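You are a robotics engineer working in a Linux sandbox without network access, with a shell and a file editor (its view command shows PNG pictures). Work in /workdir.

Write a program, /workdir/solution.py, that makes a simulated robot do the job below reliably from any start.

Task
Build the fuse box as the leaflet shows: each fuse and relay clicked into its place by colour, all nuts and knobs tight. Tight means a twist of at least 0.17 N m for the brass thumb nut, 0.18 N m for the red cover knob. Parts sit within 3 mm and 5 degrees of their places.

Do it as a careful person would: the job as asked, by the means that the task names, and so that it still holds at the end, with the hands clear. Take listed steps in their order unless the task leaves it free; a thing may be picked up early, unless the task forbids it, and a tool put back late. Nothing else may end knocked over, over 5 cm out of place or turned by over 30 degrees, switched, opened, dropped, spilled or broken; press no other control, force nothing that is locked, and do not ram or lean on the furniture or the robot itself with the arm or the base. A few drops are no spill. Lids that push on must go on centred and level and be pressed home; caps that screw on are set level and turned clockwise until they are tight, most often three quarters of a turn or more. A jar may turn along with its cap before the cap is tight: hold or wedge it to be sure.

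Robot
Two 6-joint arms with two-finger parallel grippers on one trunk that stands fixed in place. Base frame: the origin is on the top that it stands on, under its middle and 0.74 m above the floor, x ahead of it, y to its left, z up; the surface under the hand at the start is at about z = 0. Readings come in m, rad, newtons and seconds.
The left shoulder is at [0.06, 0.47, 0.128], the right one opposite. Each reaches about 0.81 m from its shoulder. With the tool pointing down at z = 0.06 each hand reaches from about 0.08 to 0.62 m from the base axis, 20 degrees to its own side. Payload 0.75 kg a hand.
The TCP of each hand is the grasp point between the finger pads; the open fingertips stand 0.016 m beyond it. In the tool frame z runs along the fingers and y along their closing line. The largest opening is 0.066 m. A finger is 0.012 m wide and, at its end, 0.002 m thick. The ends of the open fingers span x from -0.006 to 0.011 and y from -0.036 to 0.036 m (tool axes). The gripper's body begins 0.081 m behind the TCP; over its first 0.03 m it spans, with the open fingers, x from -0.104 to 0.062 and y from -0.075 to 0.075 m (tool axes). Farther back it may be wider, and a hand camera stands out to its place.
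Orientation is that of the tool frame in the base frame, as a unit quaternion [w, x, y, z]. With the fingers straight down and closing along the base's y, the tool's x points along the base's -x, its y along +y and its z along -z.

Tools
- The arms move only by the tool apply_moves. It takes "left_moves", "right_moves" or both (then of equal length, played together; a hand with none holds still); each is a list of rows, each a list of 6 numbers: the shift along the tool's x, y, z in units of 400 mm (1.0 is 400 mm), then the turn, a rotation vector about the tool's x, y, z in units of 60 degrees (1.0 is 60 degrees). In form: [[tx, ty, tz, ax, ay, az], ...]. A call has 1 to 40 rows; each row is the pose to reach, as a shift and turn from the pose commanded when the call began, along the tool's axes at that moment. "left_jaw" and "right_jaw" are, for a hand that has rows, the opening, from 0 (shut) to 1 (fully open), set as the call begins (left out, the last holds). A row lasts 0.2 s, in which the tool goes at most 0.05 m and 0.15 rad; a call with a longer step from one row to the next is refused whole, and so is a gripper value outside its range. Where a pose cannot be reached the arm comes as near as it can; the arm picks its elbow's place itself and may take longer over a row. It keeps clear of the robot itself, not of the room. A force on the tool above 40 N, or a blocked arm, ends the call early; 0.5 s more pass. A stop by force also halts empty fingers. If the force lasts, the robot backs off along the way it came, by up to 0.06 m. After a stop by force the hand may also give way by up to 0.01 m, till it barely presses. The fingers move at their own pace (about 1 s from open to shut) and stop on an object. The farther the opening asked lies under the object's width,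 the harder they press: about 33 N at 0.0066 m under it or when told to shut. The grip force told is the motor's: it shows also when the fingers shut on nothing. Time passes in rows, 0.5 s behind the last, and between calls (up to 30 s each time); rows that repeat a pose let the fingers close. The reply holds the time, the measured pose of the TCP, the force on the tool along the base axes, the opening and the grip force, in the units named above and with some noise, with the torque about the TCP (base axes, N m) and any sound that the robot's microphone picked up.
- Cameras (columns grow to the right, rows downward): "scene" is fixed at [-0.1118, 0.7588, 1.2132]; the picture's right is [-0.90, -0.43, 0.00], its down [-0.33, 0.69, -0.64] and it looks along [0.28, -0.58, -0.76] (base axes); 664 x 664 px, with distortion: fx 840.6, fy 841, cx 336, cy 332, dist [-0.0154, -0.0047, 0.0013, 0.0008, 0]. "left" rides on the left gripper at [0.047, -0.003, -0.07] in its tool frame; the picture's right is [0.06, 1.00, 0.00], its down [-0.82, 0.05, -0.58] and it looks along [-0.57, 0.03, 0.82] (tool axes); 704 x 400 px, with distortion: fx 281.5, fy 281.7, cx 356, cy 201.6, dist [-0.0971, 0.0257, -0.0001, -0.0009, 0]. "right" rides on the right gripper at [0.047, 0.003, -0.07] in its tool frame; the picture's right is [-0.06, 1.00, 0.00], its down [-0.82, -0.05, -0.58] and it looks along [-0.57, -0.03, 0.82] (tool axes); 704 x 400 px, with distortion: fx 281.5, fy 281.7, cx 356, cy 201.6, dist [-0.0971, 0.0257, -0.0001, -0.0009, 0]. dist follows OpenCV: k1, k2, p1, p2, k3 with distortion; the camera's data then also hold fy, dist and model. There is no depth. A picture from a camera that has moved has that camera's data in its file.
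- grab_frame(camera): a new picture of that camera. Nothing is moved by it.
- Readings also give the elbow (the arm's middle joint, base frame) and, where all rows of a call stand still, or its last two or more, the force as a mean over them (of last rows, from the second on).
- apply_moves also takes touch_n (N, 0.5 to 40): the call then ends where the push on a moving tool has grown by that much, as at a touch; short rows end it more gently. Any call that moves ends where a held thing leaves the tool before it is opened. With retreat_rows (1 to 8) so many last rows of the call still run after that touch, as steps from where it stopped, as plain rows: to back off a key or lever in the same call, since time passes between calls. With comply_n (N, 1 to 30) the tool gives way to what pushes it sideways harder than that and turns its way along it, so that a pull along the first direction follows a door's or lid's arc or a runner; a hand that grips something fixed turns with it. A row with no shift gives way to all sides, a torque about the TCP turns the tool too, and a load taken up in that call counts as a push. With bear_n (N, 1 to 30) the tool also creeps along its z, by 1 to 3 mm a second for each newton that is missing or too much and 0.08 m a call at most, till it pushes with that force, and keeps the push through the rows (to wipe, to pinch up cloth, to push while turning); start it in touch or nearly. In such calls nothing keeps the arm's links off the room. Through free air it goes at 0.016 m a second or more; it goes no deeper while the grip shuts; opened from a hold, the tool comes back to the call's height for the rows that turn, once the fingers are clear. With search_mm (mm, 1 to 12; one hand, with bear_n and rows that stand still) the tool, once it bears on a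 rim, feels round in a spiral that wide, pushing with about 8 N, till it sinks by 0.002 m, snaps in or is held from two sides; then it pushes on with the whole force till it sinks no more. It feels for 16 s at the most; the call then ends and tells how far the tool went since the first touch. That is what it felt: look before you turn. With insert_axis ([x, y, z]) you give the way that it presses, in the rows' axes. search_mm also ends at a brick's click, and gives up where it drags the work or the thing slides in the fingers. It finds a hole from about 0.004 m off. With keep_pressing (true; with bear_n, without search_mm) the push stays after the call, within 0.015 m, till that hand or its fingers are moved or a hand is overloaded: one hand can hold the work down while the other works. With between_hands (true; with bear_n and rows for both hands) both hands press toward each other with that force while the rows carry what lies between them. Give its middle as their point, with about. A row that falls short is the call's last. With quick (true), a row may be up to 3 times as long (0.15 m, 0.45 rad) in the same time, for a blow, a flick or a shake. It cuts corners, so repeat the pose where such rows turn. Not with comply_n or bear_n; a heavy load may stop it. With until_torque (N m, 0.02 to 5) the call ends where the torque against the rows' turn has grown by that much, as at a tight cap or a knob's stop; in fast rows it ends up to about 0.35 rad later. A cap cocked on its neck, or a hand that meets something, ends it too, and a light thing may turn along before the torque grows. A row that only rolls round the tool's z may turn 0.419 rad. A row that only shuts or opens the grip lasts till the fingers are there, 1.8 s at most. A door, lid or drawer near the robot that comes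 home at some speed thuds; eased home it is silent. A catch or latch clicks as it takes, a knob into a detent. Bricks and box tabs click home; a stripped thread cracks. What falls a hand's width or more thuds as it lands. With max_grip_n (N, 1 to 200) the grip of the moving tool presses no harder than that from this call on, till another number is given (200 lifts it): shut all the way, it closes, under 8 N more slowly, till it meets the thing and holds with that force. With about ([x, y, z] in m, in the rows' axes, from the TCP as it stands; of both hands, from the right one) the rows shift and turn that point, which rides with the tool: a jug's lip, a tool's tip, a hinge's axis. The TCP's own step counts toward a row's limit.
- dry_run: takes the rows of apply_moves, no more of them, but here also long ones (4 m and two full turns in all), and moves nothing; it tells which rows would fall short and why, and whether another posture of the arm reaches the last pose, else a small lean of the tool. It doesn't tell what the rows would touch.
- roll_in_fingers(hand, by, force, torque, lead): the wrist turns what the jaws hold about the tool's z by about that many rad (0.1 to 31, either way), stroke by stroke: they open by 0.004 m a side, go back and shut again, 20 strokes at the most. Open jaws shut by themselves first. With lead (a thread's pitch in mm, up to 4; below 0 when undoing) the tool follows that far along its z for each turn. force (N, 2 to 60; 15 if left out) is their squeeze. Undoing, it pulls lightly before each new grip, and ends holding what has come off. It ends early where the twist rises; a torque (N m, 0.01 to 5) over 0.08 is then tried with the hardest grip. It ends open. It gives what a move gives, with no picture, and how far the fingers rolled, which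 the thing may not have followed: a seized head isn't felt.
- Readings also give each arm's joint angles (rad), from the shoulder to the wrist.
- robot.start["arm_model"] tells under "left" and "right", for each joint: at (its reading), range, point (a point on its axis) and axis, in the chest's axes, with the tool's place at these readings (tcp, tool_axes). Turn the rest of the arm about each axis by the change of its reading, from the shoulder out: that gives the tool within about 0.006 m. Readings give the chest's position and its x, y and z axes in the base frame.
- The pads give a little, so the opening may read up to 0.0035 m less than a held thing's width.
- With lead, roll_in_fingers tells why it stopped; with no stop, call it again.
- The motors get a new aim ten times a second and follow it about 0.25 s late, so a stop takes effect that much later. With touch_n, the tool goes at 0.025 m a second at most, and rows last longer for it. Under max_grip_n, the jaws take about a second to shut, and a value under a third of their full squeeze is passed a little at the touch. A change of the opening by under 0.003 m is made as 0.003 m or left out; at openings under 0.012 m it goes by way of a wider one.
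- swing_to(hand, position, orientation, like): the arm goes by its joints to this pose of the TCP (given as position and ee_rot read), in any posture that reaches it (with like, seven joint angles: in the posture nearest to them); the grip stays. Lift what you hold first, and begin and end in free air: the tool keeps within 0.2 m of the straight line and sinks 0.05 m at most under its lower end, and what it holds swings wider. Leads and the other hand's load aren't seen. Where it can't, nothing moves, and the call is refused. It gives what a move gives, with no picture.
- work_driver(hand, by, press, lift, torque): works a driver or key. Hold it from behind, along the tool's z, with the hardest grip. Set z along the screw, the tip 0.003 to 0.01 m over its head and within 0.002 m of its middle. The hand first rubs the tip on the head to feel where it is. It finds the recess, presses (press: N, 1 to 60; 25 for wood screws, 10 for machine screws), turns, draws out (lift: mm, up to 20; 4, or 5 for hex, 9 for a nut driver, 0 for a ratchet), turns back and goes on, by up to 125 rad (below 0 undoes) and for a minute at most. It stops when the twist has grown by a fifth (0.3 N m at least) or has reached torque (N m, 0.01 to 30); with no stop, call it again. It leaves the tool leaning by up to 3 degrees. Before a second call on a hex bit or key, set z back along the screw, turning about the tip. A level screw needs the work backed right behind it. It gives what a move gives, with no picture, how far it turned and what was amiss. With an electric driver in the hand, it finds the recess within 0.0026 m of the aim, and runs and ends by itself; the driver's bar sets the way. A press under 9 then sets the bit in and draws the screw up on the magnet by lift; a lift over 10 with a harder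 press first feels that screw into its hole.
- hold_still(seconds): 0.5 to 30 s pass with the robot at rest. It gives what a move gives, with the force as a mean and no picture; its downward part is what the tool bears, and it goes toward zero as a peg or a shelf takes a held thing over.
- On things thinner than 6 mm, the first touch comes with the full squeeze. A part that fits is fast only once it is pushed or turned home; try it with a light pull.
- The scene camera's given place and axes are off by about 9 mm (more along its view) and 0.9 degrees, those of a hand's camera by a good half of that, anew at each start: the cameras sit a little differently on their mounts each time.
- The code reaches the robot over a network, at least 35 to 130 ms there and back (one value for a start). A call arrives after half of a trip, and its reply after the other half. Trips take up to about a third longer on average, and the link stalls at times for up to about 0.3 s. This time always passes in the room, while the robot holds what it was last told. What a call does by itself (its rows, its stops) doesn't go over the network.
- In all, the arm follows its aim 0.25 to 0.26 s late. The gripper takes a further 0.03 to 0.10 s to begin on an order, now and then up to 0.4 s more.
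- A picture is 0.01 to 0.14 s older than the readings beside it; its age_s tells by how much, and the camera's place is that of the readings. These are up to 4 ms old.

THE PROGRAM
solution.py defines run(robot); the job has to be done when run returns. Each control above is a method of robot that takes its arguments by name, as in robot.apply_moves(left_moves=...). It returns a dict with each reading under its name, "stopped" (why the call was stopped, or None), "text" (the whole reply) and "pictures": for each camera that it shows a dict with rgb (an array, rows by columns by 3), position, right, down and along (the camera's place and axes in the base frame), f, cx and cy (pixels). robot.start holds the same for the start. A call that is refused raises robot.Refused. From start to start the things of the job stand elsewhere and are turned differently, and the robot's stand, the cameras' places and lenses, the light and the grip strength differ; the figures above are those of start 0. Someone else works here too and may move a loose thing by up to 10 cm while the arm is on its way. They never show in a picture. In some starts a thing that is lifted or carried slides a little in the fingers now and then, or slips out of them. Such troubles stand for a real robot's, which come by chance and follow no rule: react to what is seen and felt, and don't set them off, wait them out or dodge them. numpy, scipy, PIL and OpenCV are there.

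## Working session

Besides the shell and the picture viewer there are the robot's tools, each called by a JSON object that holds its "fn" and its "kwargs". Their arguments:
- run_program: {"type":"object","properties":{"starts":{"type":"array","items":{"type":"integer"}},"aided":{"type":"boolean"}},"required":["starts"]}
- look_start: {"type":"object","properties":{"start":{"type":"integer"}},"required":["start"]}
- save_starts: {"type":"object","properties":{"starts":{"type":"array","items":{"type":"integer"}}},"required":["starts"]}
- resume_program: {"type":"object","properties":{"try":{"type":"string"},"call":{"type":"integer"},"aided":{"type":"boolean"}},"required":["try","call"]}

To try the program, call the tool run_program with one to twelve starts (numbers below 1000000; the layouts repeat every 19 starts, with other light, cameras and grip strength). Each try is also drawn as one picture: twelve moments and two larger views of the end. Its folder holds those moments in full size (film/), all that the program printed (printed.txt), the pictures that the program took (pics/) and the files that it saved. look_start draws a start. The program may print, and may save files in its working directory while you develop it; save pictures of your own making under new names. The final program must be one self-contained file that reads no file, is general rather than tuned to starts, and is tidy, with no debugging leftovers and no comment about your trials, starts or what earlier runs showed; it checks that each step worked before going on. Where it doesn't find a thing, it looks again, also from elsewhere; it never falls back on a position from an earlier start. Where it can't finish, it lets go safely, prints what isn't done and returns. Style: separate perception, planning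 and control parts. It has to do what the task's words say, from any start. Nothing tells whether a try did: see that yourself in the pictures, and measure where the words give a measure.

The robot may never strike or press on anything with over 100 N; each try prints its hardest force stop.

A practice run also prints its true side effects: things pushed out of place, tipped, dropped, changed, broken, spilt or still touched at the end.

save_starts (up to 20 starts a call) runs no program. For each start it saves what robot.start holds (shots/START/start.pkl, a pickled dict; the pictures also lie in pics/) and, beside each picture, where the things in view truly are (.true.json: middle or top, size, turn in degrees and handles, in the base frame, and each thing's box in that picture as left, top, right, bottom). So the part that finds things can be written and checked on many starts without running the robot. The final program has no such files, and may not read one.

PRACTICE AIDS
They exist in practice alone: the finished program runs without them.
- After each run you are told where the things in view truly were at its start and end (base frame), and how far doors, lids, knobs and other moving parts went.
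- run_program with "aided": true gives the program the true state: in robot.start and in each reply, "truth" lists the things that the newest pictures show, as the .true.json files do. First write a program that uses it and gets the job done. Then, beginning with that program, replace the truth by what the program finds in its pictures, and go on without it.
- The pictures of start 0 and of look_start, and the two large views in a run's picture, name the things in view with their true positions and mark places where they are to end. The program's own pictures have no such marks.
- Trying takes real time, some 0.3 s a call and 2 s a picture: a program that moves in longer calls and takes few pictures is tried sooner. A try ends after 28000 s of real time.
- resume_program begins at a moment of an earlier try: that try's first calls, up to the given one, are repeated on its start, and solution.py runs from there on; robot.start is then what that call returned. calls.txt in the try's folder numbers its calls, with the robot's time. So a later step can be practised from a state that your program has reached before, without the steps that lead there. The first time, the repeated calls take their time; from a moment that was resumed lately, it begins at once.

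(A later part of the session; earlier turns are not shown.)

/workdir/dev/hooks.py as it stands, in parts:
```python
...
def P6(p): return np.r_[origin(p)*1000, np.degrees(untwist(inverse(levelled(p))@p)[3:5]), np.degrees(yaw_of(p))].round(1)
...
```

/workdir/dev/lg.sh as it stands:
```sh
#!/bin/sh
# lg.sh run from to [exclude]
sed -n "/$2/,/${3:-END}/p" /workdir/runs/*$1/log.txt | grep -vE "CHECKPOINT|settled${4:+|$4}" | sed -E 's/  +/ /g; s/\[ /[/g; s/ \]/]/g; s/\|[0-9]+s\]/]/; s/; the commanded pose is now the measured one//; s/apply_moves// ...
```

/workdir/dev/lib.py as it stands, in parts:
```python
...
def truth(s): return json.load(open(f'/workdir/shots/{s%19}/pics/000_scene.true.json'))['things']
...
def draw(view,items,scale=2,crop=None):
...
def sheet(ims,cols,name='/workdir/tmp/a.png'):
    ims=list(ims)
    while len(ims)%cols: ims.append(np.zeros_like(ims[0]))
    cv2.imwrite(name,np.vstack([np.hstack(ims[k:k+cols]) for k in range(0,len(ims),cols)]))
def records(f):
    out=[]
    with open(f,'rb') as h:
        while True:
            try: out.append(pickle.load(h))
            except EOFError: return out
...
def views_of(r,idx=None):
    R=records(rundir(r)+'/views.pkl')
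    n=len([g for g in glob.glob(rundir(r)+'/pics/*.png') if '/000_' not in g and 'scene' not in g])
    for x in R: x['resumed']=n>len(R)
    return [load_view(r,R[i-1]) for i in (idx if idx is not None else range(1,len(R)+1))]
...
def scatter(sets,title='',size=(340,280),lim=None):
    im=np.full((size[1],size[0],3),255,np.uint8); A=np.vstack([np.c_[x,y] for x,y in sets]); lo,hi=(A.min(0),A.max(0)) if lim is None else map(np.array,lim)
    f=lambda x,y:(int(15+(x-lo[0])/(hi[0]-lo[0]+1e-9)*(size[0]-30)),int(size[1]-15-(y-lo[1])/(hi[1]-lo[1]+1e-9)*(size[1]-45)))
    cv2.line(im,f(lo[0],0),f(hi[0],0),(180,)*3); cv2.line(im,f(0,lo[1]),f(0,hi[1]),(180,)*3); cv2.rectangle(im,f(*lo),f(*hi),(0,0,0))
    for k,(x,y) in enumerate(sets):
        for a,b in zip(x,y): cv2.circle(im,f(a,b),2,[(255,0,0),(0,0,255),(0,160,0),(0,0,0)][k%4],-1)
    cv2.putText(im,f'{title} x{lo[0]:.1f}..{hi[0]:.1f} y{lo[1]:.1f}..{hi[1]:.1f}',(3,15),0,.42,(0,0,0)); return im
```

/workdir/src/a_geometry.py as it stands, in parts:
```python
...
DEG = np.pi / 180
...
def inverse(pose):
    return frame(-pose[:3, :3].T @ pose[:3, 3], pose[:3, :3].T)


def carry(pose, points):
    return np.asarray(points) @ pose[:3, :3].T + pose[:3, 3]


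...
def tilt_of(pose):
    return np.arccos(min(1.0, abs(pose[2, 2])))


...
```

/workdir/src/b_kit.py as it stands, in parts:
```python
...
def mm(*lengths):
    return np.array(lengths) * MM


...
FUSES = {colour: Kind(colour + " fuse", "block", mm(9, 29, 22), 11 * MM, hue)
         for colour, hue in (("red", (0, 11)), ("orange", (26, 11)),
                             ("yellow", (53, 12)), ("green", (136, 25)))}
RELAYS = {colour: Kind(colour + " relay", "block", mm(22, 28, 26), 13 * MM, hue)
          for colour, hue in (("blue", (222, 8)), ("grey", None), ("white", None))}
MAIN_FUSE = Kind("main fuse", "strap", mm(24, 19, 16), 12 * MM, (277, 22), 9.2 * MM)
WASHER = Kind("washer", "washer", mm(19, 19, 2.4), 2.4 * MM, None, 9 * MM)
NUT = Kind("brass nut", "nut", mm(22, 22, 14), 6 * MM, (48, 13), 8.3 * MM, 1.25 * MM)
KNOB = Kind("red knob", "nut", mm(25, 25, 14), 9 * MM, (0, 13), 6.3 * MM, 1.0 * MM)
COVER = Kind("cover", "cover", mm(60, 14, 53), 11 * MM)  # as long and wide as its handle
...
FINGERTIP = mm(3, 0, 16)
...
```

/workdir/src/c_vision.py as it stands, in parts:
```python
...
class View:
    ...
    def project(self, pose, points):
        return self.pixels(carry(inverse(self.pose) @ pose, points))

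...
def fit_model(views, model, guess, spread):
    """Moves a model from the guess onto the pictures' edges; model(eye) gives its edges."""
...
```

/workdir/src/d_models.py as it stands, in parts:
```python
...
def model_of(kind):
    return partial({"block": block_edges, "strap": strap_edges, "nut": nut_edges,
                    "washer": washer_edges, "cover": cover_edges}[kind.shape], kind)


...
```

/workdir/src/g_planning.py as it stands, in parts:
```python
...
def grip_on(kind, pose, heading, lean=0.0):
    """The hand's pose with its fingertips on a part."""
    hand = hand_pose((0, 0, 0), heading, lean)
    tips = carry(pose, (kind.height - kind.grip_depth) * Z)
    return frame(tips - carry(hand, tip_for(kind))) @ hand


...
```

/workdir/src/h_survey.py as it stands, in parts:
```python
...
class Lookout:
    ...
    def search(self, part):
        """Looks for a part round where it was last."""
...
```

```bash
cd /workdir; dev/lg.sh 013_start27 'part 18 (' 'END' 'locate|  nut ' | awk '!/box/ || c++<8' | head -70; echo; dev/lg.sh 013_start21 'part 18 (' 'SETBACK' 'locate'
```

```text
[56|p26] STEP part 18 (cover) right -24.000000000000004 180.0
[64|p27] grasp cover tips [-0.17 0.92 2.61] w 0.0133 33.5
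[67|p28] hold [0.8 0.1 -1.1 0.1 1.4 0.2] 51 0.75
[67|p28] slid? [3.1 0.2 -2.4 0.2 -0.2 0.1] 66 0.97
[67|p28] box [294.2 -143.8 0.1 -0.1 0. -76.5] [0.3 0.1 0.1] 132 0.97
[77|p28] at [-1.4 0.1 15.2 0.1 0.6 0.6] [-4.5, -4.7, 1.3]
[86|p28] at [-1.8 -0.9 15.2 -0.2 1. 0.7] [-2.9, -2.7, -1.0]
[95|p28] at [-0.8 -0.8 12.8 -0.9 2. 1.2] [-3.6, -2.8, -2.1]
[96|p28] at [3.3 -2.4 7.4 -0.7 -0.6 0.6] [2.5, 0.4, 10.5]
[99|p29] box [293.7 -143.8 -0.3 -0.1 0. -76.5] [-0.2 -0.5 -0.1] 150 0.89
[99|p29] seated? cover [-0.1 -0.1 1.8 1.3 1.4 -0.2] 52 0.56
[99|p29] STEP part 19 (red knob) left 0.0 0.0
[113|p30] grasp red knob tips [0.31 -0.47 1.37] w 0.0242 33.4
[116|p31] hold [0.2 0. 0.2 0. -0.2 0.] 36 0.85
[116|p31] box [294.1 -143.7 0.5 -0. -0.1 -76.6] [0. 0.4 -0.1] 116 0.63
[118|p31] at [-0.1 -0.2 8.7 -0.1 0.8 0.] [-2.0, 6.2, -3.9]
[118|p31] at [-0.1 -0.2 8.7 -0.1 0.8 0.] [-2.0, 6.2, -3.9]
[119|p31] at [-1. -0.7 5.7 -0.1 0.5 -0.] [0.3, -1.8, 6.9]
[120|p31] at [-0.9 -0.6 5.2 -1. 0.2 -57.] [0.0, -1.9, 9.7]
[124|p32] box [293.3 -143.2 0.4 0. 0.1 -76.8] [-0.7 -0.6 -0.2] 48 0.86
[131|p32] stroke 5.8 z 72.7 tips [-1.1 1.5 5.3] [0.02, -0.08, 0.01] 0.025
[134|p33] box [294.6 -141.6 0.3 0. 0.1 -77.1] [-1.2 1.5 -0.3] 45 0.87
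[140|p33] stroke 5.9 z 71.7 tips [-0.39 0.39 5.69] [-0.06, -0.26, 0.06] 0.0246
[143|p34] box [294.5 -141. 0.4 0. 0.1 -77.2] [-0.6 0. -0.1] 43 0.84
[147|p34] stroke 5.88 z 70.8 tips [-1.08 2.11 5.59] [0.13, -0.03, 0.0] 0.0242
[150|p35] box [295.3 -140. 0.4 0. 0.1 -78.] [-0.8 1. -0.8] 44 0.86
[160|p35] stroke 5.89 z 69.9 tips [-2.1 2.33 7.61] [-0.11, -0.1, 0.03] 0.0242
[163|p36] box [296. -138.8 0.3 -0. 0.1 -78.8] [-1.1 0.9 -0.8] 46 0.88
[170|p36] <   14 (left hand): TQ 
[171|p36] stroke 4.82 z 69.1 tips [-1.17 0.91 9.47] [0.15, 0.12, -0.03] 0.0242
[172|p36] <   10 (left hand): TQ 
[173|p36] tighten 0.319 True
[177|p37] seated? red knob [0.1 -0.2 2. -0.2 0.3 -0.] 40 0.79
[177|p37] STEP part 20 (red knob) right 0.0 180.0
[184|p38] grasp red knob tips [-0.01 0.45 0.01] w 0.025 33.3
[200|p39] grasp red knob tips [-1.48 -0.95 2.46] w 0.0242 32.9
[203|p40] hold [0.6 0.1 0.3 -0. -0. -0.] 35 0.8
[203|p40] slid? [0.3 0.1 0.7 -0. 0.1 -0.] 36 0.8
[213|p40] at [0.1 0.9 16.8 1.2 0.8 0.1] [-4.7, -2.8, 12.4]
[213|p40] at [0.1 0.9 16.8 1.2 0.8 0.1] [-4.7, -2.8, 12.4]
[214|p40] at [0.7 -0. 16.5 -0.2 -0.1 0.2] [-3.6, -3.8, 18.2]
[215|p40] at [4. -2.6 15.6 -0.6 -1.3 -56.3] [1.5, 3.7, 10.1]
[225|p40] at [-0.1 -0.1 15.5 1.4 0.9 0.1] [-2.8, -3.0, 9.1]
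[225|p40] at [-0.1 -0.1 15.5 1.4 0.9 0.1] [-2.8, -3.0, 9.1]
[226|p40] at [0.6 -1.2 15.2 -0.1 -0.1 0.] [-1.2, -0.9, 13.5]
[227|p40] at [5.2 -2.6 14.8 -0.2 -1.2 -56.4] [1.4, 3.2, 9.2]
[237|p40] at [0.6 -0.7 14.7 1. 0.6 -0.] [-0.7, -0.4, 8.7]
[237|p40] at [0.6 -0.7 14.7 1. 0.6 -0.] [-0.7, -0.4, 8.7]
[238|p40] at [0.9 -1.1 14.7 -0.1 -0.1 -0.] [-1.2, -0.5, 15.5]
[239|p40] at [5.3 -2.3 14.2 -0.3 -1. -56.2] [1.9, 4.1, 8.0]
[247|p40] at [0.3 0.7 14.3 1.1 0.7 -0.1] [-3.5, -4.2, 6.2]
[247|p40] at [0.3 0.7 14.3 1.1 0.7 -0.1] [-3.5, -4.2, 6.2]
[248|p40] at [1. -0.5 14.1 -0.1 -0.1 -0.1] [1.8, 0.2, 11.9]
[249|p40] at [2.1 -4. 14.3 -0.6 -1.3 -57.1] [5.7, 3.9, 10.0]
[257|p40] at [-0.8 0.8 14.2 0.9 0.5 0.1] [-2.0, -0.2, 7.0]
[257|p40] at [-0.8 0.8 14.2 0.9 0.5 0.1] [-2.0, -0.2, 7.0]
[258|p40] at [-0.4 0.4 14.1 -0.1 -0.1 0.1] [-2.0, -1.0, 14.1]
[259|p40] at [3. -1.3 14.1 -0.6 -1. -56.7] [-0.8, 0.6, 8.4]
[269|p40] at [-1.7 0.1 14.3 1.3 0.8 0.2] [-4.2, -2.8, 5.7]
[269|p40] at [-1.7 0.1 14.3 1.3 0.8 0.2] [-4.2, -2.8, 5.7]
[270|p40] at [-0.8 -1.1 13.9 0.1 0.1 0.2] [1.9, 2.0, 15.6]
[271|p40] at [3.1 -2.6 13.9 -0.5 -1. -56.5] [1.5, 4.0, 7.7]
[275|p40] SETBACK part 20 (red knob) it does not go in
[276|p40] STEP part 20 (red knob) right 0.0 180.0
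[286|p41] grasp red knob tips [0.26 -0.44 1.] w 0.0246 33.2
[289|p42] hold [0.3 -0.1 0.2 -0. -0.1 0.] 38 0.84
[299|p42] at [0.8 0.2 16.2 1. 0.5 0.1] [-4.2, -4.2, 8.9]
[299|p42] at [0.8 0.2 16.2 1. 0.5 0.1] [-4.2, -4.2, 8.9]
[300|p42] at [1. -0.2 16. -0.1 -0.1 -0.2] [-0.1, -0.6, 15.7]
[301|p42] at [4.6 -0.8 15. -0.2 -1. -56.3] [-0.2, 2.0, 10.7]

[56|p26] STEP part 18 (cover) left -16.0 0.0
[63|p27] grasp cover tips [-0.04 -1.06 1.04] w 0.0134 26.0
[66|p28] hold [0.3 -0. -0.4 -0.1 0.4 0.3] 50 0.74
[66|p28] slid? [1.4 0.1 -0.9 0. -0.7 0.2] 56 0.83
[66|p28] box [147. -126.8 -0.5 -0.1 0. -77.3] [-0.8 0.1 0.] 121 0.96
[76|p28] at [-0.8 0. 10. -0. 0.4 0.2] [1.1, -3.0, 0.4]
[77|p28] at [0.8 -0.2 -0.2 -0.1 -0.1 0.] [0.0, -6.4, -1.0]
[80|p29] box [146.7 -125.9 -0.9 -0.1 0.1 -77.3] [-1. -0.1 0.] 129 0.79
[80|p29] seated? cover [0.2 -0. -0.8 -0.2 0.4 0.] 80 0.84
[80|p29] STEP part 19 (red knob) left 0.0 0.0
[86|p30] grasp red knob tips [0.03 0.07 -0.8] w 0.0249 26.2
[89|p31] hold [0.2 0. 0. 0. 0.1 -0.] 33 0.73
[89|p31] slid? [1.6 0.1 -0.9 0. -3.2 0.] 39 0.85
[89|p31] box [146.9 -127.1 0.3 -0. -0. -77.1] [1.2 -0.1 0.1] 93 0.54
[91|p32] find box [147.3 -126.1 0.2 0.2 0.1 -77.] 113 0.66
[93|p33] hold [0. -0. 0. -0. -0. 0.] 35 0.77
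[93|p33] slid? [1.3 0. -0.8 -0. -3. -0.] 37 0.8
[93|p33] box [147. -127.3 0. -0. 0. -77.] [1.1 -0.5 0.] 89 0.52
[95|p34] find box [147.4 -126.2 0.7 0.2 -0.2 -77.] 118 0.7
[97|p35] hold [-0. -0. -0. -0. 0.1 -0.] 34 0.75
[97|p35] slid? [-0.3 -0. 0.2 -0. 0.7 -0.] 34 0.75
[97|p35] box [146.9 -127.3 0.2 0. 0. -77.] [0.9 -0.7 0.] 80 0.48
[99|p36] find box [147.4 -126.1 0.5 0.3 0. -77.] 120 0.7
[99|p36] SETBACK part 19 (red knob) its place does not show
```

```bash
cd /workdir; for s in 20 24 25 32 34; do echo "== $s"; awk '/STEP/{if(l)print l; l=$4":"} /    at /{gsub(/\[ */,"["); sub(/\[/,"",$3); l=l" ("$3","$4","$5")"} /press/{l=l" P"$3} /snap/{l=l"*"} /slid/{l=l" s"} /SETBACK/{l=l" SB"} END{print l}' runs/013_start$s/log.txt | cut -c1-230; done
```

```text
== 20
6: (0.5,0.1,9.5) (-0.2,-0.1,8.3) (-0.2,-0.1,8.3) P23 (-0.4,-0.1,3.6)* P29
7: (0.3,0.6,9.6) (0.2,-0.5,9.) (0.2,-0.5,9.) P23 (0.3,0.,3.8)* P29
8: s (0.4,-0.1,8.2) (0.4,-0.1,8.2) P23 (0.4,0.2,3.5)* P29
9: s (-0.1,0.4,11.) (0.3,-1.3,10.7) (1.5,-0.1,8.) (1.5,-0.1,8.) P23 (1.2,0.4,3.9)* P29
10: (-0.4,0.1,9.5) (0.1,-0.5,9.3) (0.1,-0.5,9.3) P23 (0.,0.4,4.3)* P29
11: (-0.2,-0.6,9.3) (-0.2,-0.6,9.3) P23 (-0.2,-0.3,4.6)* P29
12: s (-0.3,0.3,8.9) (-0.3,0.3,8.9) P23 (-0.5,0.4,4.5)* P29
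13: s (-0.6,-0.2,9.9) (0.2,-1.6,11.7) (0.5,-0.4,9.2) (0.5,-0.4,9.2) P23 (0.4,-0.1,5.1)* P29
14: (-0.3,0.2,8.2) (-0.3,0.2,8.2) P23 (-0.4,0.2,4.3)* P29
15: s (-0.2,-0.3,9.1) (-0.2,-0.3,9.1) P23 (-0.5,0.3,5.)* P29
16: (-0.5,0.4,8.5) (-0.5,0.4,8.5) P23 (-0.8,0.8,4.8) P29 (-0.8,0.4,4.2)* P34
17: s (-0.8,-0.6,9.9) (0.2,-0.4,8.3) (0.2,-0.4,8.3) P23 (-0.4,0.,5.5)* P29
== 24
6: (0.3,0.1,8.2) (0.3,0.1,8.2) P23 (0.3,0.,3.8)* P29
7: s (0.2,0.8,8.7) (0.2,0.8,8.7) P23 (0.1,0.3,4.1)* P29
8: s (-0.2,0.4,8.4) (-0.2,0.4,8.4) P23 (-0.4,0.5,4.4)* P29
9: s (-0.6,0.8,7.7) (-0.6,0.8,7.7) P23 (-1.1,0.5,4.)* P29
10: s (0.3,0.2,8.5) (0.3,0.2,8.5) P23 (-0.1,0.1,4.)* P29
11: (0.1,0.4,8.4) (0.1,0.4,8.4) P23 (-0.1,0.3,3.9)* P29
12: (0.,0.3,8.3) (0.,0.3,8.3) P23 (0.,0.2,4.4)* P29
13: s (0.1,-0.3,7.8) (0.1,-0.3,7.8) P23 (-0.3,-0.6,4.1)* P29
14: (-1.3,0.1,7.7) (-1.3,0.1,7.7) P23 (-1.5,-0.6,4.4)* P29
15: (-0.3,0.,7.8) (-0.3,0.,7.8) P23 (-0.5,0.,4.2)* P29
16: (0.1,0.4,7.9) (0.1,0.4,7.9) P23 (-0.3,0.2,4.)* P29
17: (-0.2,0.4,8.1) (-0.2,0.4,8.1) P23 (-0.4,0.2,4.3)* P29
== 25
6: s (0.2,0.5,9.1) (0.2,0.5,9.1) P23 (-0.2,-0.,4.2)* P29
7: (-0.6,-0.,8.6) (-0.6,-0.,8.6) P23 (-0.8,0.2,3.5)* P29
8: s (0.1,0.4,8.4) (0.1,0.4,8.4) P23 (-0.1,0.6,2.7)* P29
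9: s (-0.1,-0.6,11.9) (0.6,-0.1,8.2) (0.6,-0.1,8.2) P23 (0.3,0.2,4.5)* P29
10: s (-0.2,-0.1,8.6) (-0.2,-0.1,8.6) P23 (-0.3,0.2,4.4)* P29
11: s (0.6,-0.9,12.6) (0.6,-1.2,12.4) (1.2,-0.6,12.5) (0.3,0.1,9.) (0.3,0.1,9.) P23 (-0.3,-0.1,5.5)* P29
12: s (0.9,0.3,8.3) (0.9,0.3,8.3) P23 (0.8,0.4,3.9)* P29
13: s (0.7,0.,12.5) (-0.3,-0.6,8.6) (-0.3,-0.6,8.6) P23 (-0.4,-0.4,5.7)* P29
14: s (-0.4,0.6,9.1) (-0.4,0.6,9.1) P23 (-0.6,0.8,4.9)* P29
15: s (0.1,-0.5,11.) (0.8,-1.1,11.) (1.2,-0.7,11.) (-0.1,0.8,9.1) (-0.1,0.8,9.1) P23 (-0.5,0.8,5.)* P29
16: s (-0.2,0.7,10.5) (0.3,-1.2,10.3) (0.4,-0.4,10.4) (0.3,0.2,10.2) (-0.6,1.,10.2) (-1.1,-0.1,9.8) SB s (0.,0.6,7.7) (0.,0.6,7.7) P23 (-0.,0.6,4.3)* P29
17: s (-0.,0.8,8.2) (-0.,0.8,8.2) P23 (-0.4,0.7,5.1)* P29
== 32
6: (-0.2,-0.6,6.8) (-0.2,-0.6,6.8) P23 (-0.,0.1,3.9)* P29
7: s (-0.,0.5,7.6) (-0.,0.5,7.6) P23 (0.1,0.7,4.2)* P29
8: (-0.1,0.4,9.5) (-0.3,-0.5,9.4) (-0.3,-0.5,9.4) P23 (-0.3,0.3,3.5)* P29
9: (0.3,0.6,9.1) (0.3,0.6,9.1) P23 (0.3,0.9,4.9)* P29
10: (0.1,-0.,8.6) (0.1,-0.,8.6) P23 (-0.,0.6,3.9)* P29
11: (-0.2,-0.2,8.) (-0.2,-0.2,8.) P23 (-0.2,-0.,4.7)* P29
12: s (0.3,-0.2,8.7) (0.3,-0.2,8.7) P23 (0.3,0.5,4.7)* P29
13: (0.1,0.6,9.2) (0.1,0.6,9.2) P23 (0.1,1.1,4.9) P29 (0.2,0.9,4.5)* P34
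14: (0.1,0.4,9.) (0.1,0.4,9.) P23 (0.2,1.,4.8) P29 (0.1,0.9,4.6)* P34
15: s (0.1,-0.,8.7) (0.1,-0.,8.7) P23 (0.3,0.3,4.1)* P29
16: s (0.1,0.2,9.) (0.1,0.2,9.) P23 (0.2,0.5,3.3)* P29
17: (-0.1,-0.2,9.1) (-0.1,-0.2,9.1) P23 (-0.1,0.5,3.9)* P29
== 34
6: s (-0.5,-0.1,11.) (0.3,-1.1,11.) (0.4,0.4,8.4) (0.4,0.4,8.4) P23 (0.4,0.8,3.5)* P29
7: (0.5,-0.1,8.4) (0.5,-0.1,8.4) P23 (0.5,0.4,3.4)* P29
8: s (-0.2,-0.6,8.2) (-0.2,-0.6,8.2) P23 (-0.1,0.1,4.4)* P29
9: s (0.3,-0.1,11.1) (0.1,0.2,8.9) (0.1,0.2,8.9) P23 (0.3,0.6,3.8)* P29
10: s (-0.4,0.2,9.6) (-0.1,-0.8,9.6) (0.6,0.2,9.3) (0.6,0.2,9.3) P23 (-0.5,0.7,4.4) P29 (-0.7,0.7,3.6)* P34
11: (-1.2,-0.2,9.5) (-0.6,-1.,9.7) (-0.,-0.9,9.1) (-0.,-0.9,9.1) P23 (-0.6,-0.2,4.4)* P29
12: s (-1.,-0.2,9.3) (-1.,-0.2,9.3) P23 (-1.6,0.,4.) P29 (-1.,0.2,1.7)* P34
13: s (-0.,-0.5,9.5) (-0.,-0.5,9.5) P23 (-1.5,0.5,4.7) P29 (-1.,0.4,4.2) P34 (-2.,0.3,-0.3) P36* P23
14: s (-0.6,-0.2,9.) (-0.6,-0.2,9.) P23 (-1.8,0.2,4.3) P29 (-1.6,0.2,2.) P34 (-2.7,-0.,-4.1) P36 P23* P29
15: s (-0.2,0.2,9.5) (-0.6,-0.7,9.4) (-0.6,-0.7,9.4) P23 (-1.6,0.,5.) P29 (-1.2,-0.1,4.4) P34 (-1.5,-0.,2.7) P36 P23* P29
16: s (1.2,0.4,15.8) (2.2,-1.6,15.5) (2.2,-0.1,15.5) (2.,0.9,15.5) (1.2,1.1,15.5) (0.4,-0.4,15.3) SB s (-1.8,-0.4,8.3) (-1.8,-0.4,8.3) P23 (-8.1,0.3,1.5) P29 (-4.5,0.8,-1.2) P34 (-3.9,1.,-1.6) P36 P23 P29 P34 P36
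17: (9.9,-1.4,20.9) (9.6,-0.7,17.1) (6.2,0.,14.4) (2.1,1.1,13.5) (0.5,0.5,13.4) (0.3,-0.6,12.5) SB s (10.4,-0.2,18.9) (6.3,-0.9,15.3) (4.,0.7,12.7) (1.2,0.6,11.2) (0.2,1.,10.3) (-0.2,-0.8,10.) SB s (3.8,-5.7,18.2) (3.6,-3.1,17.8) 
```

```bash
cd /workdir; dev/lg.sh 013_start34 'part 13 (' 'part 17 (' 'locate' | awk '!/ at /||1' | cut -c1-130 | head -90
```

```text
[244|p26] STEP part 13 (orange fuse) right 0.0 180.0
[252|p27] grasp orange fuse tips [-0.79 -1.9 1.05] w 0.0279 30.7
[255|p28] hold [-0.4 0. -0. 0. 0.2 0.] 17 0.55
[255|p28] slid? [-0.8 -0. 0.6 -0. 3.3 -0.] 29 0.95
[255|p28] box [278.5 -128.7 -0.3 0. -0. -114.4] [0.7 0. 0.1] 214 0.85
[261|p28] at [-0. -0.5 9.5 0.1 0.7 0.3] [0.2, -0.8, -1.7]
[261|p28] at [-0. -0.5 9.5 0.1 0.7 0.3] [0.2, -0.8, -1.7]
[262|p28] press 23 [4.2, 7.7, 21.2] [-28.94 -24.85 40.51]
[262|p28] at [-1.5 0.5 4.7 0.1 0.5 0.2] [4.2, 7.7, 21.2]
[263|p28] press 29 [1.8, 4.8, 26.4] [-29.29 -24.82 40.02]
[263|p28] at [-1. 0.4 4.2 0. 0.1 0.2] [1.8, 4.8, 26.4]
[264|p28] press 34 [3.4, 6.1, 23.2] [-28.42 -24.7 35.55]
[264|p28] at [-2. 0.3 -0.3 0.1 0.4 -0.1] [3.4, 6.1, 23.2]
[265|p28] press 36 [5.1, 9.7, 31.7] [-27.94 -25.05 30.16]
[269|p29] box [278. -128.6 -0.2 0. -0. -114.3] [0.1 -0.5 0.1] 295 0.87
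[281|p29] <  None {'heard': 'snap'}
[281|p29] press 23 [1.7, 2.8, 15.9] [-28.84 -24.26 46.74]
[283|p29] STEP part 14 (yellow fuse) right 0.0 180.0
[297|p30] grasp yellow fuse tips [-0.91 -3.6 0.61] w 0.0281 31.0
[300|p31] hold [0.2 -0. 0.2 0. 0.4 -0.] 20 0.63
[300|p31] slid? [-0.3 0. 0.3 0.1 1.6 -0.1] 24 0.75
[300|p31] box [277.9 -128.7 -0. 0. -0. -114.4] [0. -0.1 -0.1] 255 0.9
[305|p31] at [-0.6 -0.2 9. 0.3 0.5 0.1] [2.5, 4.2, 2.6]
[305|p31] at [-0.6 -0.2 9. 0.3 0.5 0.1] [2.5, 4.2, 2.6]
[306|p31] press 23 [2.6, 2.6, 20.0] [-11.57 -24.52 40.21]
[306|p31] at [-1.8 0.2 4.3 0. 0.6 0.5] [2.6, 2.6, 20.0]
[307|p31] press 29 [1.7, 2.0, 26.0] [-11.71 -24.55 37.87]
[307|p31] at [-1.6 0.2 2. 0. 0.4 0.1] [1.7, 2.0, 26.0]
[308|p31] press 34 [2.4, 4.3, 24.4] [-10.68 -24.38 31.87]
[308|p31] at [-2.7 -0. -4.1 0.1 0.8 -0.1] [2.4, 4.3, 24.4]
[309|p31] press 36 [2.3, 3.4, 33.4] [-10.98 -24.51 29.76]
[313|p32] box [278.1 -128.7 -0. 0. 0. -114.2] [0. 0.1 0.1] 311 0.82
[324|p32] press 23 [2.1, 4.7, 20.5] [-15.49 -24.19 50.2]
[325|p32] <  None {'heard': 'snap'}
[325|p32] press 29 [3.7, 7.2, 24.9] [-15.6 -24.23 46.25]
[327|p32] STEP part 15 (red fuse) right 0.0 180.0
[337|p33] grasp red fuse tips [-0.44 -1.22 0.38] w 0.0279 31.1
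[340|p34] hold [0. -0. 0. 0.1 0.1 -0.1] 15 0.48
[340|p34] slid? [-1.3 -0. 0.7 0.1 3.2 -0.2] 28 0.9
[340|p34] box [277.8 -128.5 -0.1 0. 0. -114.3] [-0.1 -0.3 -0.1] 225 0.86
[342|p34] at [-0.2 0.2 9.5 0.1 0.5 0.3] [1.1, 1.7, 1.0]
[346|p34] at [-0.6 -0.7 9.4 0.1 0.6 0.6] [-0.8, -0.9, -1.0]
[346|p34] at [-0.6 -0.7 9.4 0.1 0.6 0.6] [-0.8, -0.9, -1.0]
[347|p34] press 23 [4.0, 5.9, 18.5] [0.05 -24.46 40.15]
[347|p34] at [-1.6 0. 5. -0.1 0.4 0.2] [4.0, 5.9, 18.5]
[348|p34] press 29 [3.1, 4.6, 26.6] [-0.34 -24.32 39.56]
[348|p34] at [-1.2 -0.1 4.4 -0. 0.1 0.1] [3.1, 4.6, 26.6]
[349|p34] press 34 [2.1, 4.9, 29.6] [-0.08 -24.37 37.86]
[349|p34] at [-1.5 -0. 2.7 0. 0.3 0.2] [2.1, 4.9, 29.6]
[350|p34] press 36 [4.2, 7.6, 24.2] [0.7 -24.59 32.32]
[354|p35] box [277.8 -128.7 -0.1 -0. -0. -114.2] [0.1 0.1 0.1] 305 0.87
[363|p35] press 23 [-1.7, -3.0, 17.4] [1.54 -24.78 48.16]
[364|p35] <  None {'heard': 'snap'}
[364|p35] press 29 [1.8, 2.3, 28.5] [0.45 -25.19 46.12]
[366|p35] STEP part 16 (orange fuse) right 0.0 180.0
[380|p36] grasp orange fuse tips [-1.36 -1.58 1.25] w 0.0281 31.0
[383|p37] hold [-0.5 0. -0.1 -0. 0. 0.] 12 0.39
[383|p37] slid? [-3.3 0. 2.5 -0. 27.5 0.] 31 0.94
[383|p37] box [277.6 -128.4 0.1 -0. 0. -114.2] [-0.2 -0.3 0.1] 197 0.84
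[393|p37] at [1.2 0.4 15.8 0.8 -0.4 -0.6] [-5.2, -7.7, 11.6]
[402|p37] at [2.2 -1.6 15.5 1.1 -0.9 -0.7] [-3.9, -7.3, 9.3]
[412|p37] at [2.2 -0.1 15.5 0.5 -0.4 -0.9] [-5.2, -6.9, 10.0]
[421|p37] at [2. 0.9 15.5 1. -0.3 -0.7] [-4.4, -9.0, 10.5]
[430|p37] at [1.2 1.1 15.5 1.4 0.3 -0.5] [-5.2, -8.0, 12.5]
[440|p37] at [0.4 -0.4 15.3 0.3 -0.4 -0.2] [-3.6, -4.5, 6.8]
[440|p37] SETBACK part 16 (orange fuse) it does not go in
[443|p38] hold [-0.4 -0. -0.2 0. -0.1 -0.] 21 0.62
[443|p38] slid? [4.2 -0. -2.2 -0. -8.9 0.] 27 0.81
[443|p38] box [278. -128. -0.2 -0.1 0. -114.5] [-0.5 0.1 -0.3] 203 0.93
[453|p38] at [-1.8 -0.4 8.3 0.2 0.4 -1.8] [1.2, 1.7, 0.4]
[453|p38] at [-1.8 -0.4 8.3 0.2 0.4 -1.8] [1.2, 1.7, 0.4]
[454|p38] press 23 [-2.2, -4.7, 18.8] [25.9 -24.7 38.73]
[454|p38] at [-8.1 0.3 1.5 0. 1.9 -0.2] [-2.2, -4.7, 18.8]
[455|p38] press 29 [-1.1, -0.7, 27.4] [22.53 -25.2 36.01]
[455|p38] at [-4.5 0.8 -1.2 -0. 0.9 0.2] [-1.1, -0.7, 27.4]
[456|p38] press 34 [-1.5, -2.1, 30.7] [21.94 -25.34 35.54]
[456|p38] at [-3.9 1. -1.6 -0. 0.8 0.] [-1.5, -2.1, 30.7]
[457|p38] <   8 (right hand): the force on the tool passed its limit at 42 N (the readings are from after the stop) 
[457|p38] press 36 [0.1, -0.8, 3.5] [22.87 -24.02 32.26]
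[462|p39] box [279.5 -124.4 0.3 -0. -0. -115.] [-3.9 -0.1 -0.5] 261 0.78
[468|p39] press 23 [-1.4, -2.8, 13.4] [19.67 -24.68 38.94]
[469|p39] press 29 [2.2, 4.5, 36.5] [13.42 -25.16 38.59]
[470|p39] press 34 [0.2, 1.1, 36.9] [12.72 -25.27 38.41]
[471|p39] press 36 [-2.1, -4.6, 33.7] [12.66 -25.26 38.41]
```

```bash
cd /workdir; cat dev/v.py; python3 dev/v.py 013_start34 3 1.5 200,60,320,260 34 36 37 38 39 41
```

```text
from lib import *
# v.py run cols scale crop idx...
r,cols,sc,cr=sys.argv[1],int(sys.argv[2]),float(sys.argv[3]),int(sys.argv[4]); ims=[]
for v in views_of(r,[int(i) for i in sys.argv[5:]]):
    im=v.raw[::-1,::-1,::-1][:,cr:704-cr].copy(); im=cv2.resize(im,None,fx=sc,fy=sc,interpolation=cv2.INTER_CUBIC if sc>1 else cv2.INTER_AREA)
    cv2.putText(im,f'p{v.index}',(4,14),0,0.5,(0,255,255),1); ims.append(im)
sheet(ims,cols)Traceback (most recent call last):
  File "/workdir/dev/v.py", line 3, in <module>
    r,cols,sc,cr=sys.argv[1],int(sys.argv[2]),float(sys.argv[3]),int(sys.argv[4]); ims=[]
                                                                 ~~~^^^^^^^^^^^^^
ValueError: invalid literal for int() with base 10: '200,60,320,260'
```

```bash
cd /workdir; python3 dev/v.py 013_start34 3 1 150 34 36 37 38 39 41
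```

```text
(no output)
```

View /workdir/tmp/a.png

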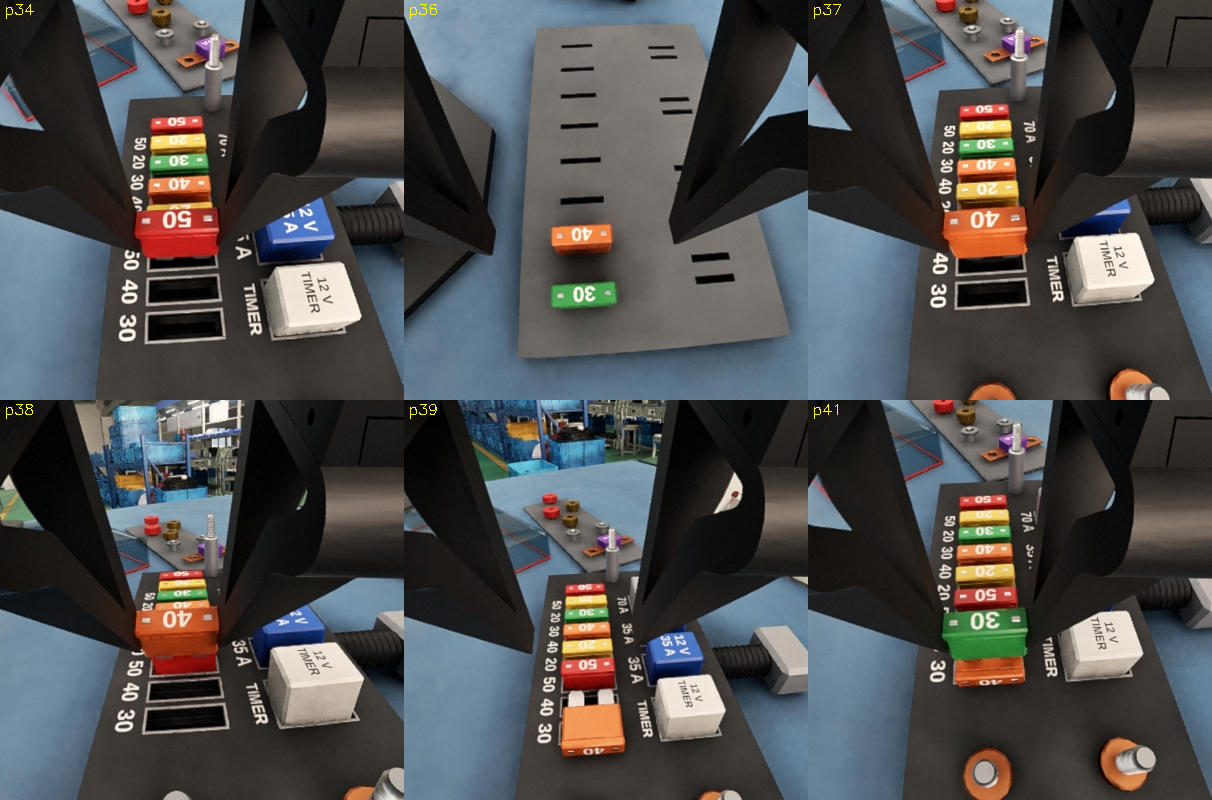

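```bash
cd /workdir/dev; cat > nu.py <<'E'
from lib import *
ims=[]
for r in sorted(glob.glob(f'../runs/{sys.argv[1]}_*')):
    N=records(r+'/nudges.pkl')
    for side in('right','left'):
        M=[n for n in N if n['side']==side and not n['off']]
        if len(M)<25: continue
        out=[]
        for j in(0,1,4):
            a=np.array([(n['change'][j],(n['got']-n['before'])[j]) for n in M if n['change'][j]])*1000
            out.append(' '.join(f'{np.median((a[:,1]-a[:,0])[s*a[:,0]>0]):5.1f}+-{1.48*np.median(abs((a[:,1]-a[:,0])[s*a[:,0]>0]-np.median((a[:,1]-a[:,0])[s*a[:,0]>0]))):3.1f}' for s in(1,-1)))
        print(r[-7:],side,len(M),' | '.join(out))
        if side=='right' and r[-2:] in('34','23','24'):
            for j in(0,1,4):
                a=np.array([(n['change'][j],(n['got']-n['before'])[j]) for n in M])*1000; L={0:6,1:25,4:25}[j]
                ims.append(scatter([(a[:,0],a[:,1]),(np.linspace(-L,L,15),np.linspace(-L,L,15))],f'{r[-2:]} j{j+1}',lim=((-L,-L),(L,L))))
sheet(ims,3)
E
python3 nu.py 013 2>/dev/null
```

```text
start19 right 33   1.1+-0.0   1.1+-0.1 |  -4.4+-5.6   2.4+-0.5 |  -0.5+-2.7  -1.7+-2.6
start20 right 162  -1.1+-1.5   1.6+-0.6 |  -3.2+-2.5   2.7+-1.4 |  -0.3+-3.4   3.2+-2.4
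start22 right 83  -0.3+-1.7   1.7+-0.2 |  -2.3+-1.9   2.6+-0.7 |  -2.8+-1.5  -1.5+-2.7
start23 right 60  -0.4+-1.7   1.1+-0.7 |  -2.0+-2.4   2.3+-1.0 |  -0.4+-2.6   0.3+-2.0
start24 right 72  -1.0+-1.5   1.4+-0.4 |  -2.5+-2.4   nan+-nan |  -1.0+-3.2   1.9+-2.4
start25 right 143  -1.4+-0.8  -0.4+-1.8 |  -5.5+-6.3   2.1+-0.6 |  -0.9+-2.8  -0.8+-1.7
start27 right 189  -1.4+-0.5   1.3+-1.1 |  -2.3+-2.2   3.8+-1.6 |   3.6+-4.6   3.5+-1.9
start27 left 34   0.9+-0.0   1.5+-1.0 |  -1.2+-1.5  -2.3+-3.5 |  -2.2+-3.1   1.4+-5.2
start32 right 107  -1.3+-0.4   1.0+-0.6 |  -0.6+-5.0   0.9+-1.4 |   1.6+-5.7   3.7+-1.2
start34 right 390  -2.0+-1.5   0.9+-1.5 |  -5.0+-3.9   3.3+-2.4 |  -2.2+-3.1   2.8+-3.3
```

View /workdir/tmp/a.png

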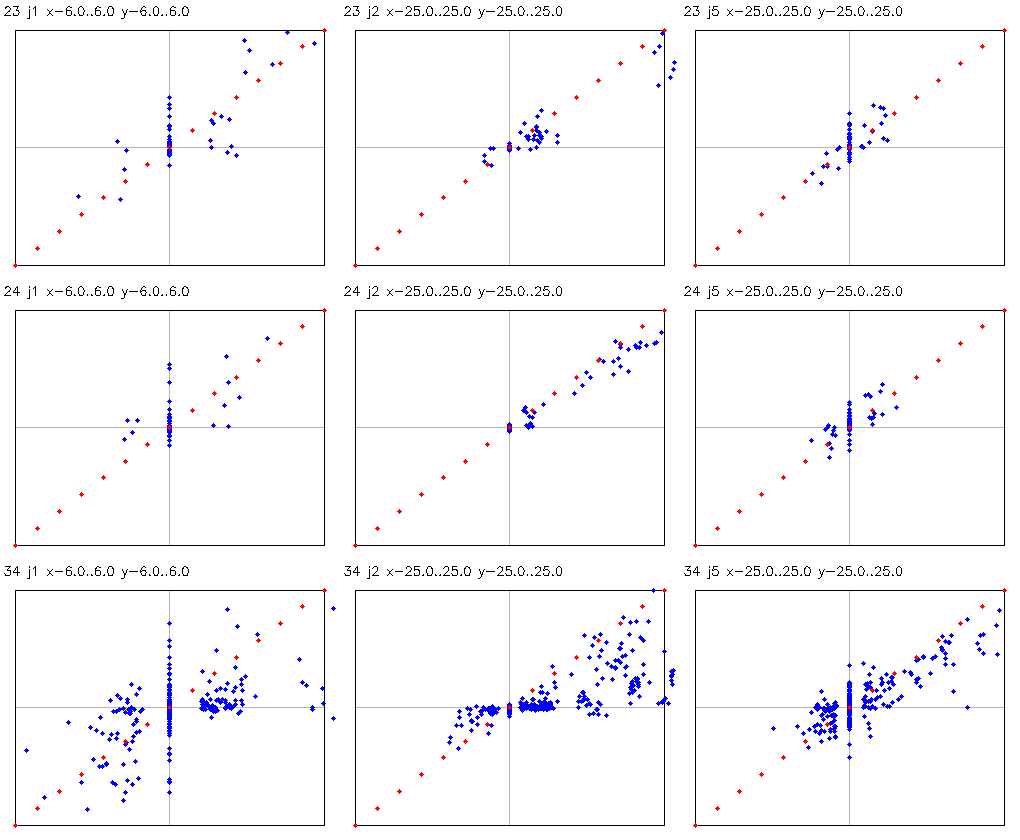

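```bash
cd /workdir/dev
python3 - <<'E'
from lib import *
T=records('../runs/013_start22/truth.pkl'); c,p,t=T[43]
t=t['things'] if isinstance(t,dict) else t
print(c,p,len(T))
for x in t[:9]: print(x)
E
```

```text
209 44 63
{'name': 'fuse box body', 'centre': [0.33, -0.132, 0.039], 'size': [0.248, 0.184, 0.079], 'yaw': -101.0, 'tilt': 0, 'foot_top_z': [0.0, 0.079]}
{'name': 'main fuse', 'centre': [0.283, -0.194, 0.041], 'size': [0.019, 0.07, 0.016], 'yaw': -101.0, 'tilt': 0, 'foot_top_z': [0.033, 0.049]}
{'name': 'flat washer', 'centre': [0.258, -0.19, 0.04], 'size': [0.019, 0.019, 0.002], 'yaw': -79.0, 'tilt': 0, 'foot_top_z': [0.039, 0.042]}
{'name': 'flat washer', 'centre': [0.308, -0.2, 0.04], 'size': [0.019, 0.019, 0.002], 'yaw': -33.0, 'tilt': 0, 'foot_top_z': [0.039, 0.042]}
{'name': 'clear cover', 'centre': [0.197, 0.176, 0.026], 'size': [0.248, 0.116, 0.053], 'yaw': -85.0, 'tilt': 0, 'foot_top_z': [0.0, 0.053]}
{'name': 'red blade fuse', 'centre': [0.225, -0.492, 0.022], 'size': [0.009, 0.029, 0.033], 'yaw': -90.0, 'tilt': 0, 'foot_top_z': [0.005, 0.038]}
{'name': 'yellow blade fuse', 'centre': [0.225, -0.352, 0.022], 'size': [0.009, 0.029, 0.033], 'yaw': -90.0, 'tilt': 0, 'foot_top_z': [0.005, 0.038]}
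{'name': 'green blade fuse', 'centre': [0.225, -0.548, 0.022], 'size': [0.009, 0.029, 0.033], 'yaw': -90.0, 'tilt': 0, 'foot_top_z': [0.005, 0.038]}
{'name': 'orange blade fuse', 'centre': [0.225, -0.408, 0.022], 'size': [0.009, 0.029, 0.033], 'yaw': -90.0, 'tilt': 0, 'foot_top_z': [0.005, 0.038]}
```

```bash
cd /workdir/dev; cat > held.py <<'E'
from lib import *
for r in sorted(glob.glob(f'../runs/{sys.argv[1]}*')):
    T={p:(t['things'] if isinstance(t,dict) else t) for c,p,t in records(r+'/truth.pkl')}; out=[]; last={}; mv=[]
    for v in records(r+'/views.pkl'):
        t=T.get(v['index'],[]); tips=carry(v['hand'],FINGERTIP)
        t=[x for x in t if 'box' not in x['name']]
        if not t or v['opening']>.0295 or .026<v['opening']<.0268: continue
        x=min(t,key=lambda x:np.linalg.norm(x['centre']-tips)); d=carry(inverse(v['hand']),x['centre'])-FINGERTIP
        if np.linalg.norm(d)<.02: out.append(f"p{v['index']} {x['name'].split()[-1][:2]}({d[0]*1e3:.0f},{d[2]*1e3:.0f})t{x['tilt']}/{tilt_of(v['hand'])/DEG:.0f}")
    print(r[-7:],' '.join(out[:16]))
E
python3 held.py 013
```

```text
start19 p30 fu(-1,-3)t0/0 p35 wa(-3,-0)t0/1
start20 p14 re(-1,5)t1/0 p16 re(-1,6)t1/1 p18 re(-1,7)t0/0 p22 fu(-1,5)t1/1 p24 fu(-2,5)t1/1 p26 fu(-3,5)t2/0 p28 fu(-1,6)t1/0 p30 fu(-1,6)t2/0 p32 fu(-2,6)t2/0 p34 fu(-0,6)t1/0 p36 fu(-2,7)t1/0
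start21 p28 co(1,15)t0/15
start22 p29 fu(0,-3)t1/1 p36 wa(0,-1)t0/1 p40 wa(1,-0)t0/1 p46 wa(-5,17)t0/1 p47 wa(-3,16)t0/1 p48 wa(-4,15)t0/1 p49 wa(-4,14)t0/1 p50 wa(-4,12)t0/1 p51 wa(-5,13)t0/1 p57 wa(-5,17)t0/0 p58 wa(-3,17)t0/1 p59 wa(-2,15)t0/1 p60 wa(-3,14)t0/1 p61 wa(-3,13)t0/1 p62 wa(-3,11)t0/0
start23 p29 fu(6,-7)t0/1 p33 wa(7,-2)t1/1 p37 wa(7,-1)t0/1 p43 wa(-7,17)t0/0 p44 wa(-8,16)t0/0 p45 wa(-7,15)t0/1 p46 wa(-7,13)t0/1 p47 wa(-7,13)t0/1 p48 wa(-7,11)t0/0 p54 wa(-7,17)t0/0 p55 wa(-6,17)t0/0 p56 wa(-8,16)t0/1 p57 wa(-8,15)t0/1 p58 wa(-7,13)t0/1 p59 wa(-7,12)t0/1
start24 p14 re(-1,5)t1/0 p16 re(-2,5)t1/1 p22 fu(-1,5)t1/1 p24 fu(-0,6)t1/0 p26 fu(-1,6)t0/0 p28 fu(-1,5)t2/1 p30 fu(-1,5)t2/0 p32 fu(-0,6)t1/0 p34 fu(-0,5)t1/0 p36 fu(-1,5)t1/0
start25 p14 re(-3,6)t1/0 p16 re(-2,6)t0/1 p18 re(-3,5)t1/0 p22 fu(-3,4)t1/1 p24 fu(-2,5)t1/1 p26 fu(-2,5)t1/0 p28 fu(-4,5)t1/0 p30 fu(-3,5)t1/0 p32 fu(-2,5)t1/0 p34 fu(-3,5)t1/0 p35 fu(-3,4)t10/10 p37 fu(-3,5)t1/0
start27 p28 co(9,17)t0/24
start31 p28 co(1,14)t1/4
start32 p14 re(-2,4)t1/0 p16 re(-2,8)t1/0 p18 re(-2,6)t1/1 p22 fu(-2,4)t1/1 p24 fu(-3,5)t1/1 p26 fu(-2,6)t1/1 p28 fu(-3,6)t0/0 p30 fu(-1,6)t0/1 p32 fu(-2,5)t1/0 p34 fu(-2,6)t2/1 p36 fu(-1,6)t2/0
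start33 p28 co(8,11)t0/23
start34 p14 re(-3,5)t1/0 p16 re(-2,4)t1/1 p18 re(-1,5)t1/0 p22 fu(-2,5)t1/1 p24 fu(-2,5)t1/1 p26 fu(-3,5)t3/2 p28 fu(-3,6)t1/1 p31 fu(-4,6)t2/0 p34 fu(-2,5)t2/0 p37 fu(-2,6)t3/0 p38 fu(-2,6)t28/28 p41 fu(-1,5)t1/1 p42 fu(4,-2)t45/2 p43 fu(4,-2)t20/27 p44 fu(4,-9)t60/27
```

```bash
cd /workdir/dev; cat > hb.py <<'E'
from lib import *
import re
KINDS={k.name:k for k in [*FUSES.values(),*RELAYS.values(),MAIN_FUSE,WASHER,NUT,KNOB,COVER]}
def held_views(pat):
    for r in sorted(glob.glob(f'/workdir/runs/{pat}*')):
        L=[]
        for l in open(r+'/log.txt'):
            m=re.search(r'STEP part \d+ \((.*?)\)',l)
            if m: k=KINDS[m[1]]
            if '  hold ' in l: L.append((k,int(re.search(r'\|p(\d+)',l)[1])))
        for (k,i),v in zip(L,views_of(r,[i for _,i in L])): v.run=r[-2:]; yield k,v
if __name__=='__main__':
    ims=[]
    for k,v in held_views('013'):
        if (v.run,v.index) in[('34',37),('34',34),('20',24),('25',26),('32',28),('24',30),('20',14),('25',16),('32',20),('24',20)]:
            c=v.project(v.hand,FINGERTIP); im=cv2.getRectSubPix(np.ascontiguousarray(v.raw[:,:,::-1]),(104,104),(float(c[0]),float(c[1])))
            ims.append(cv2.resize(im,None,fx=2.7,fy=2.7,interpolation=cv2.INTER_CUBIC)[::-1,::-1])
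    sheet(ims,5)
E
python3 hb.py
```

```text
(no output)
```

View /workdir/tmp/a.png

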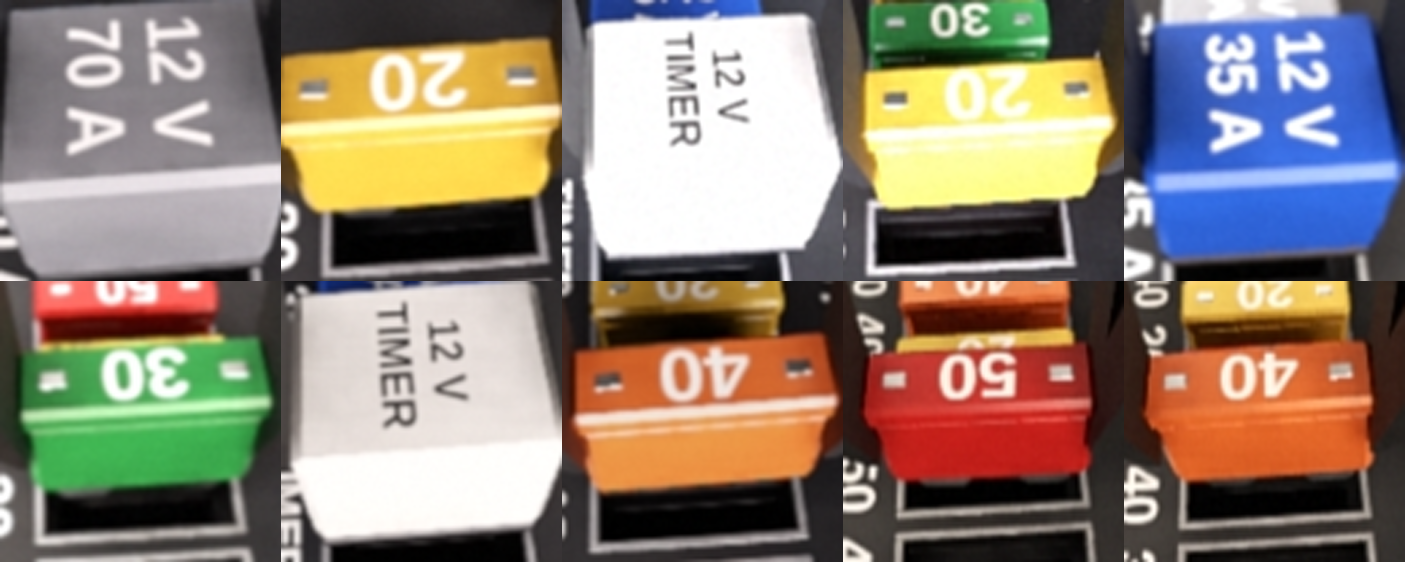

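```bash
cd /workdir/dev; cat > t7.py <<'E'
from hb import *
ims=[]
v=views_of('013_start34',[39])[0]; ims.append(cv2.resize(cv2.getRectSubPix(np.ascontiguousarray(v.raw[::-1,::-1,::-1]),(100,80),(340.,322.)),None,fx=4.5,fy=4.5,interpolation=cv2.INTER_CUBIC))
for k,v in held_views('013_start2[04]'):
    if (v.run,v.index) in[('20',24),('24',26)]:
        v.clear[:]=1; g=v.hand@inverse(grip_on(k,np.eye(4),0)); f=fit_model([v],model_of(k),g,np.r_[mm(2,.5,1.5),.5*DEG,1.5*DEG,.5*DEG]); print(P6(inverse(g)@f.pose),f.share)
        v.rgb=v.raw.astype(np.float32); ims.append(draw(v,[(model_of(k),f.pose)],4.5,(450,360)))
sheet(ims,3)
E
python3 t7.py
```

```text
[ 0.83 -0.2   0.17 -0.02  1.1   0.16] 0.8181818181818182
[-0.59 -0.14 -0.64  0.05  1.02  0.07] 0.8512216741388494
```

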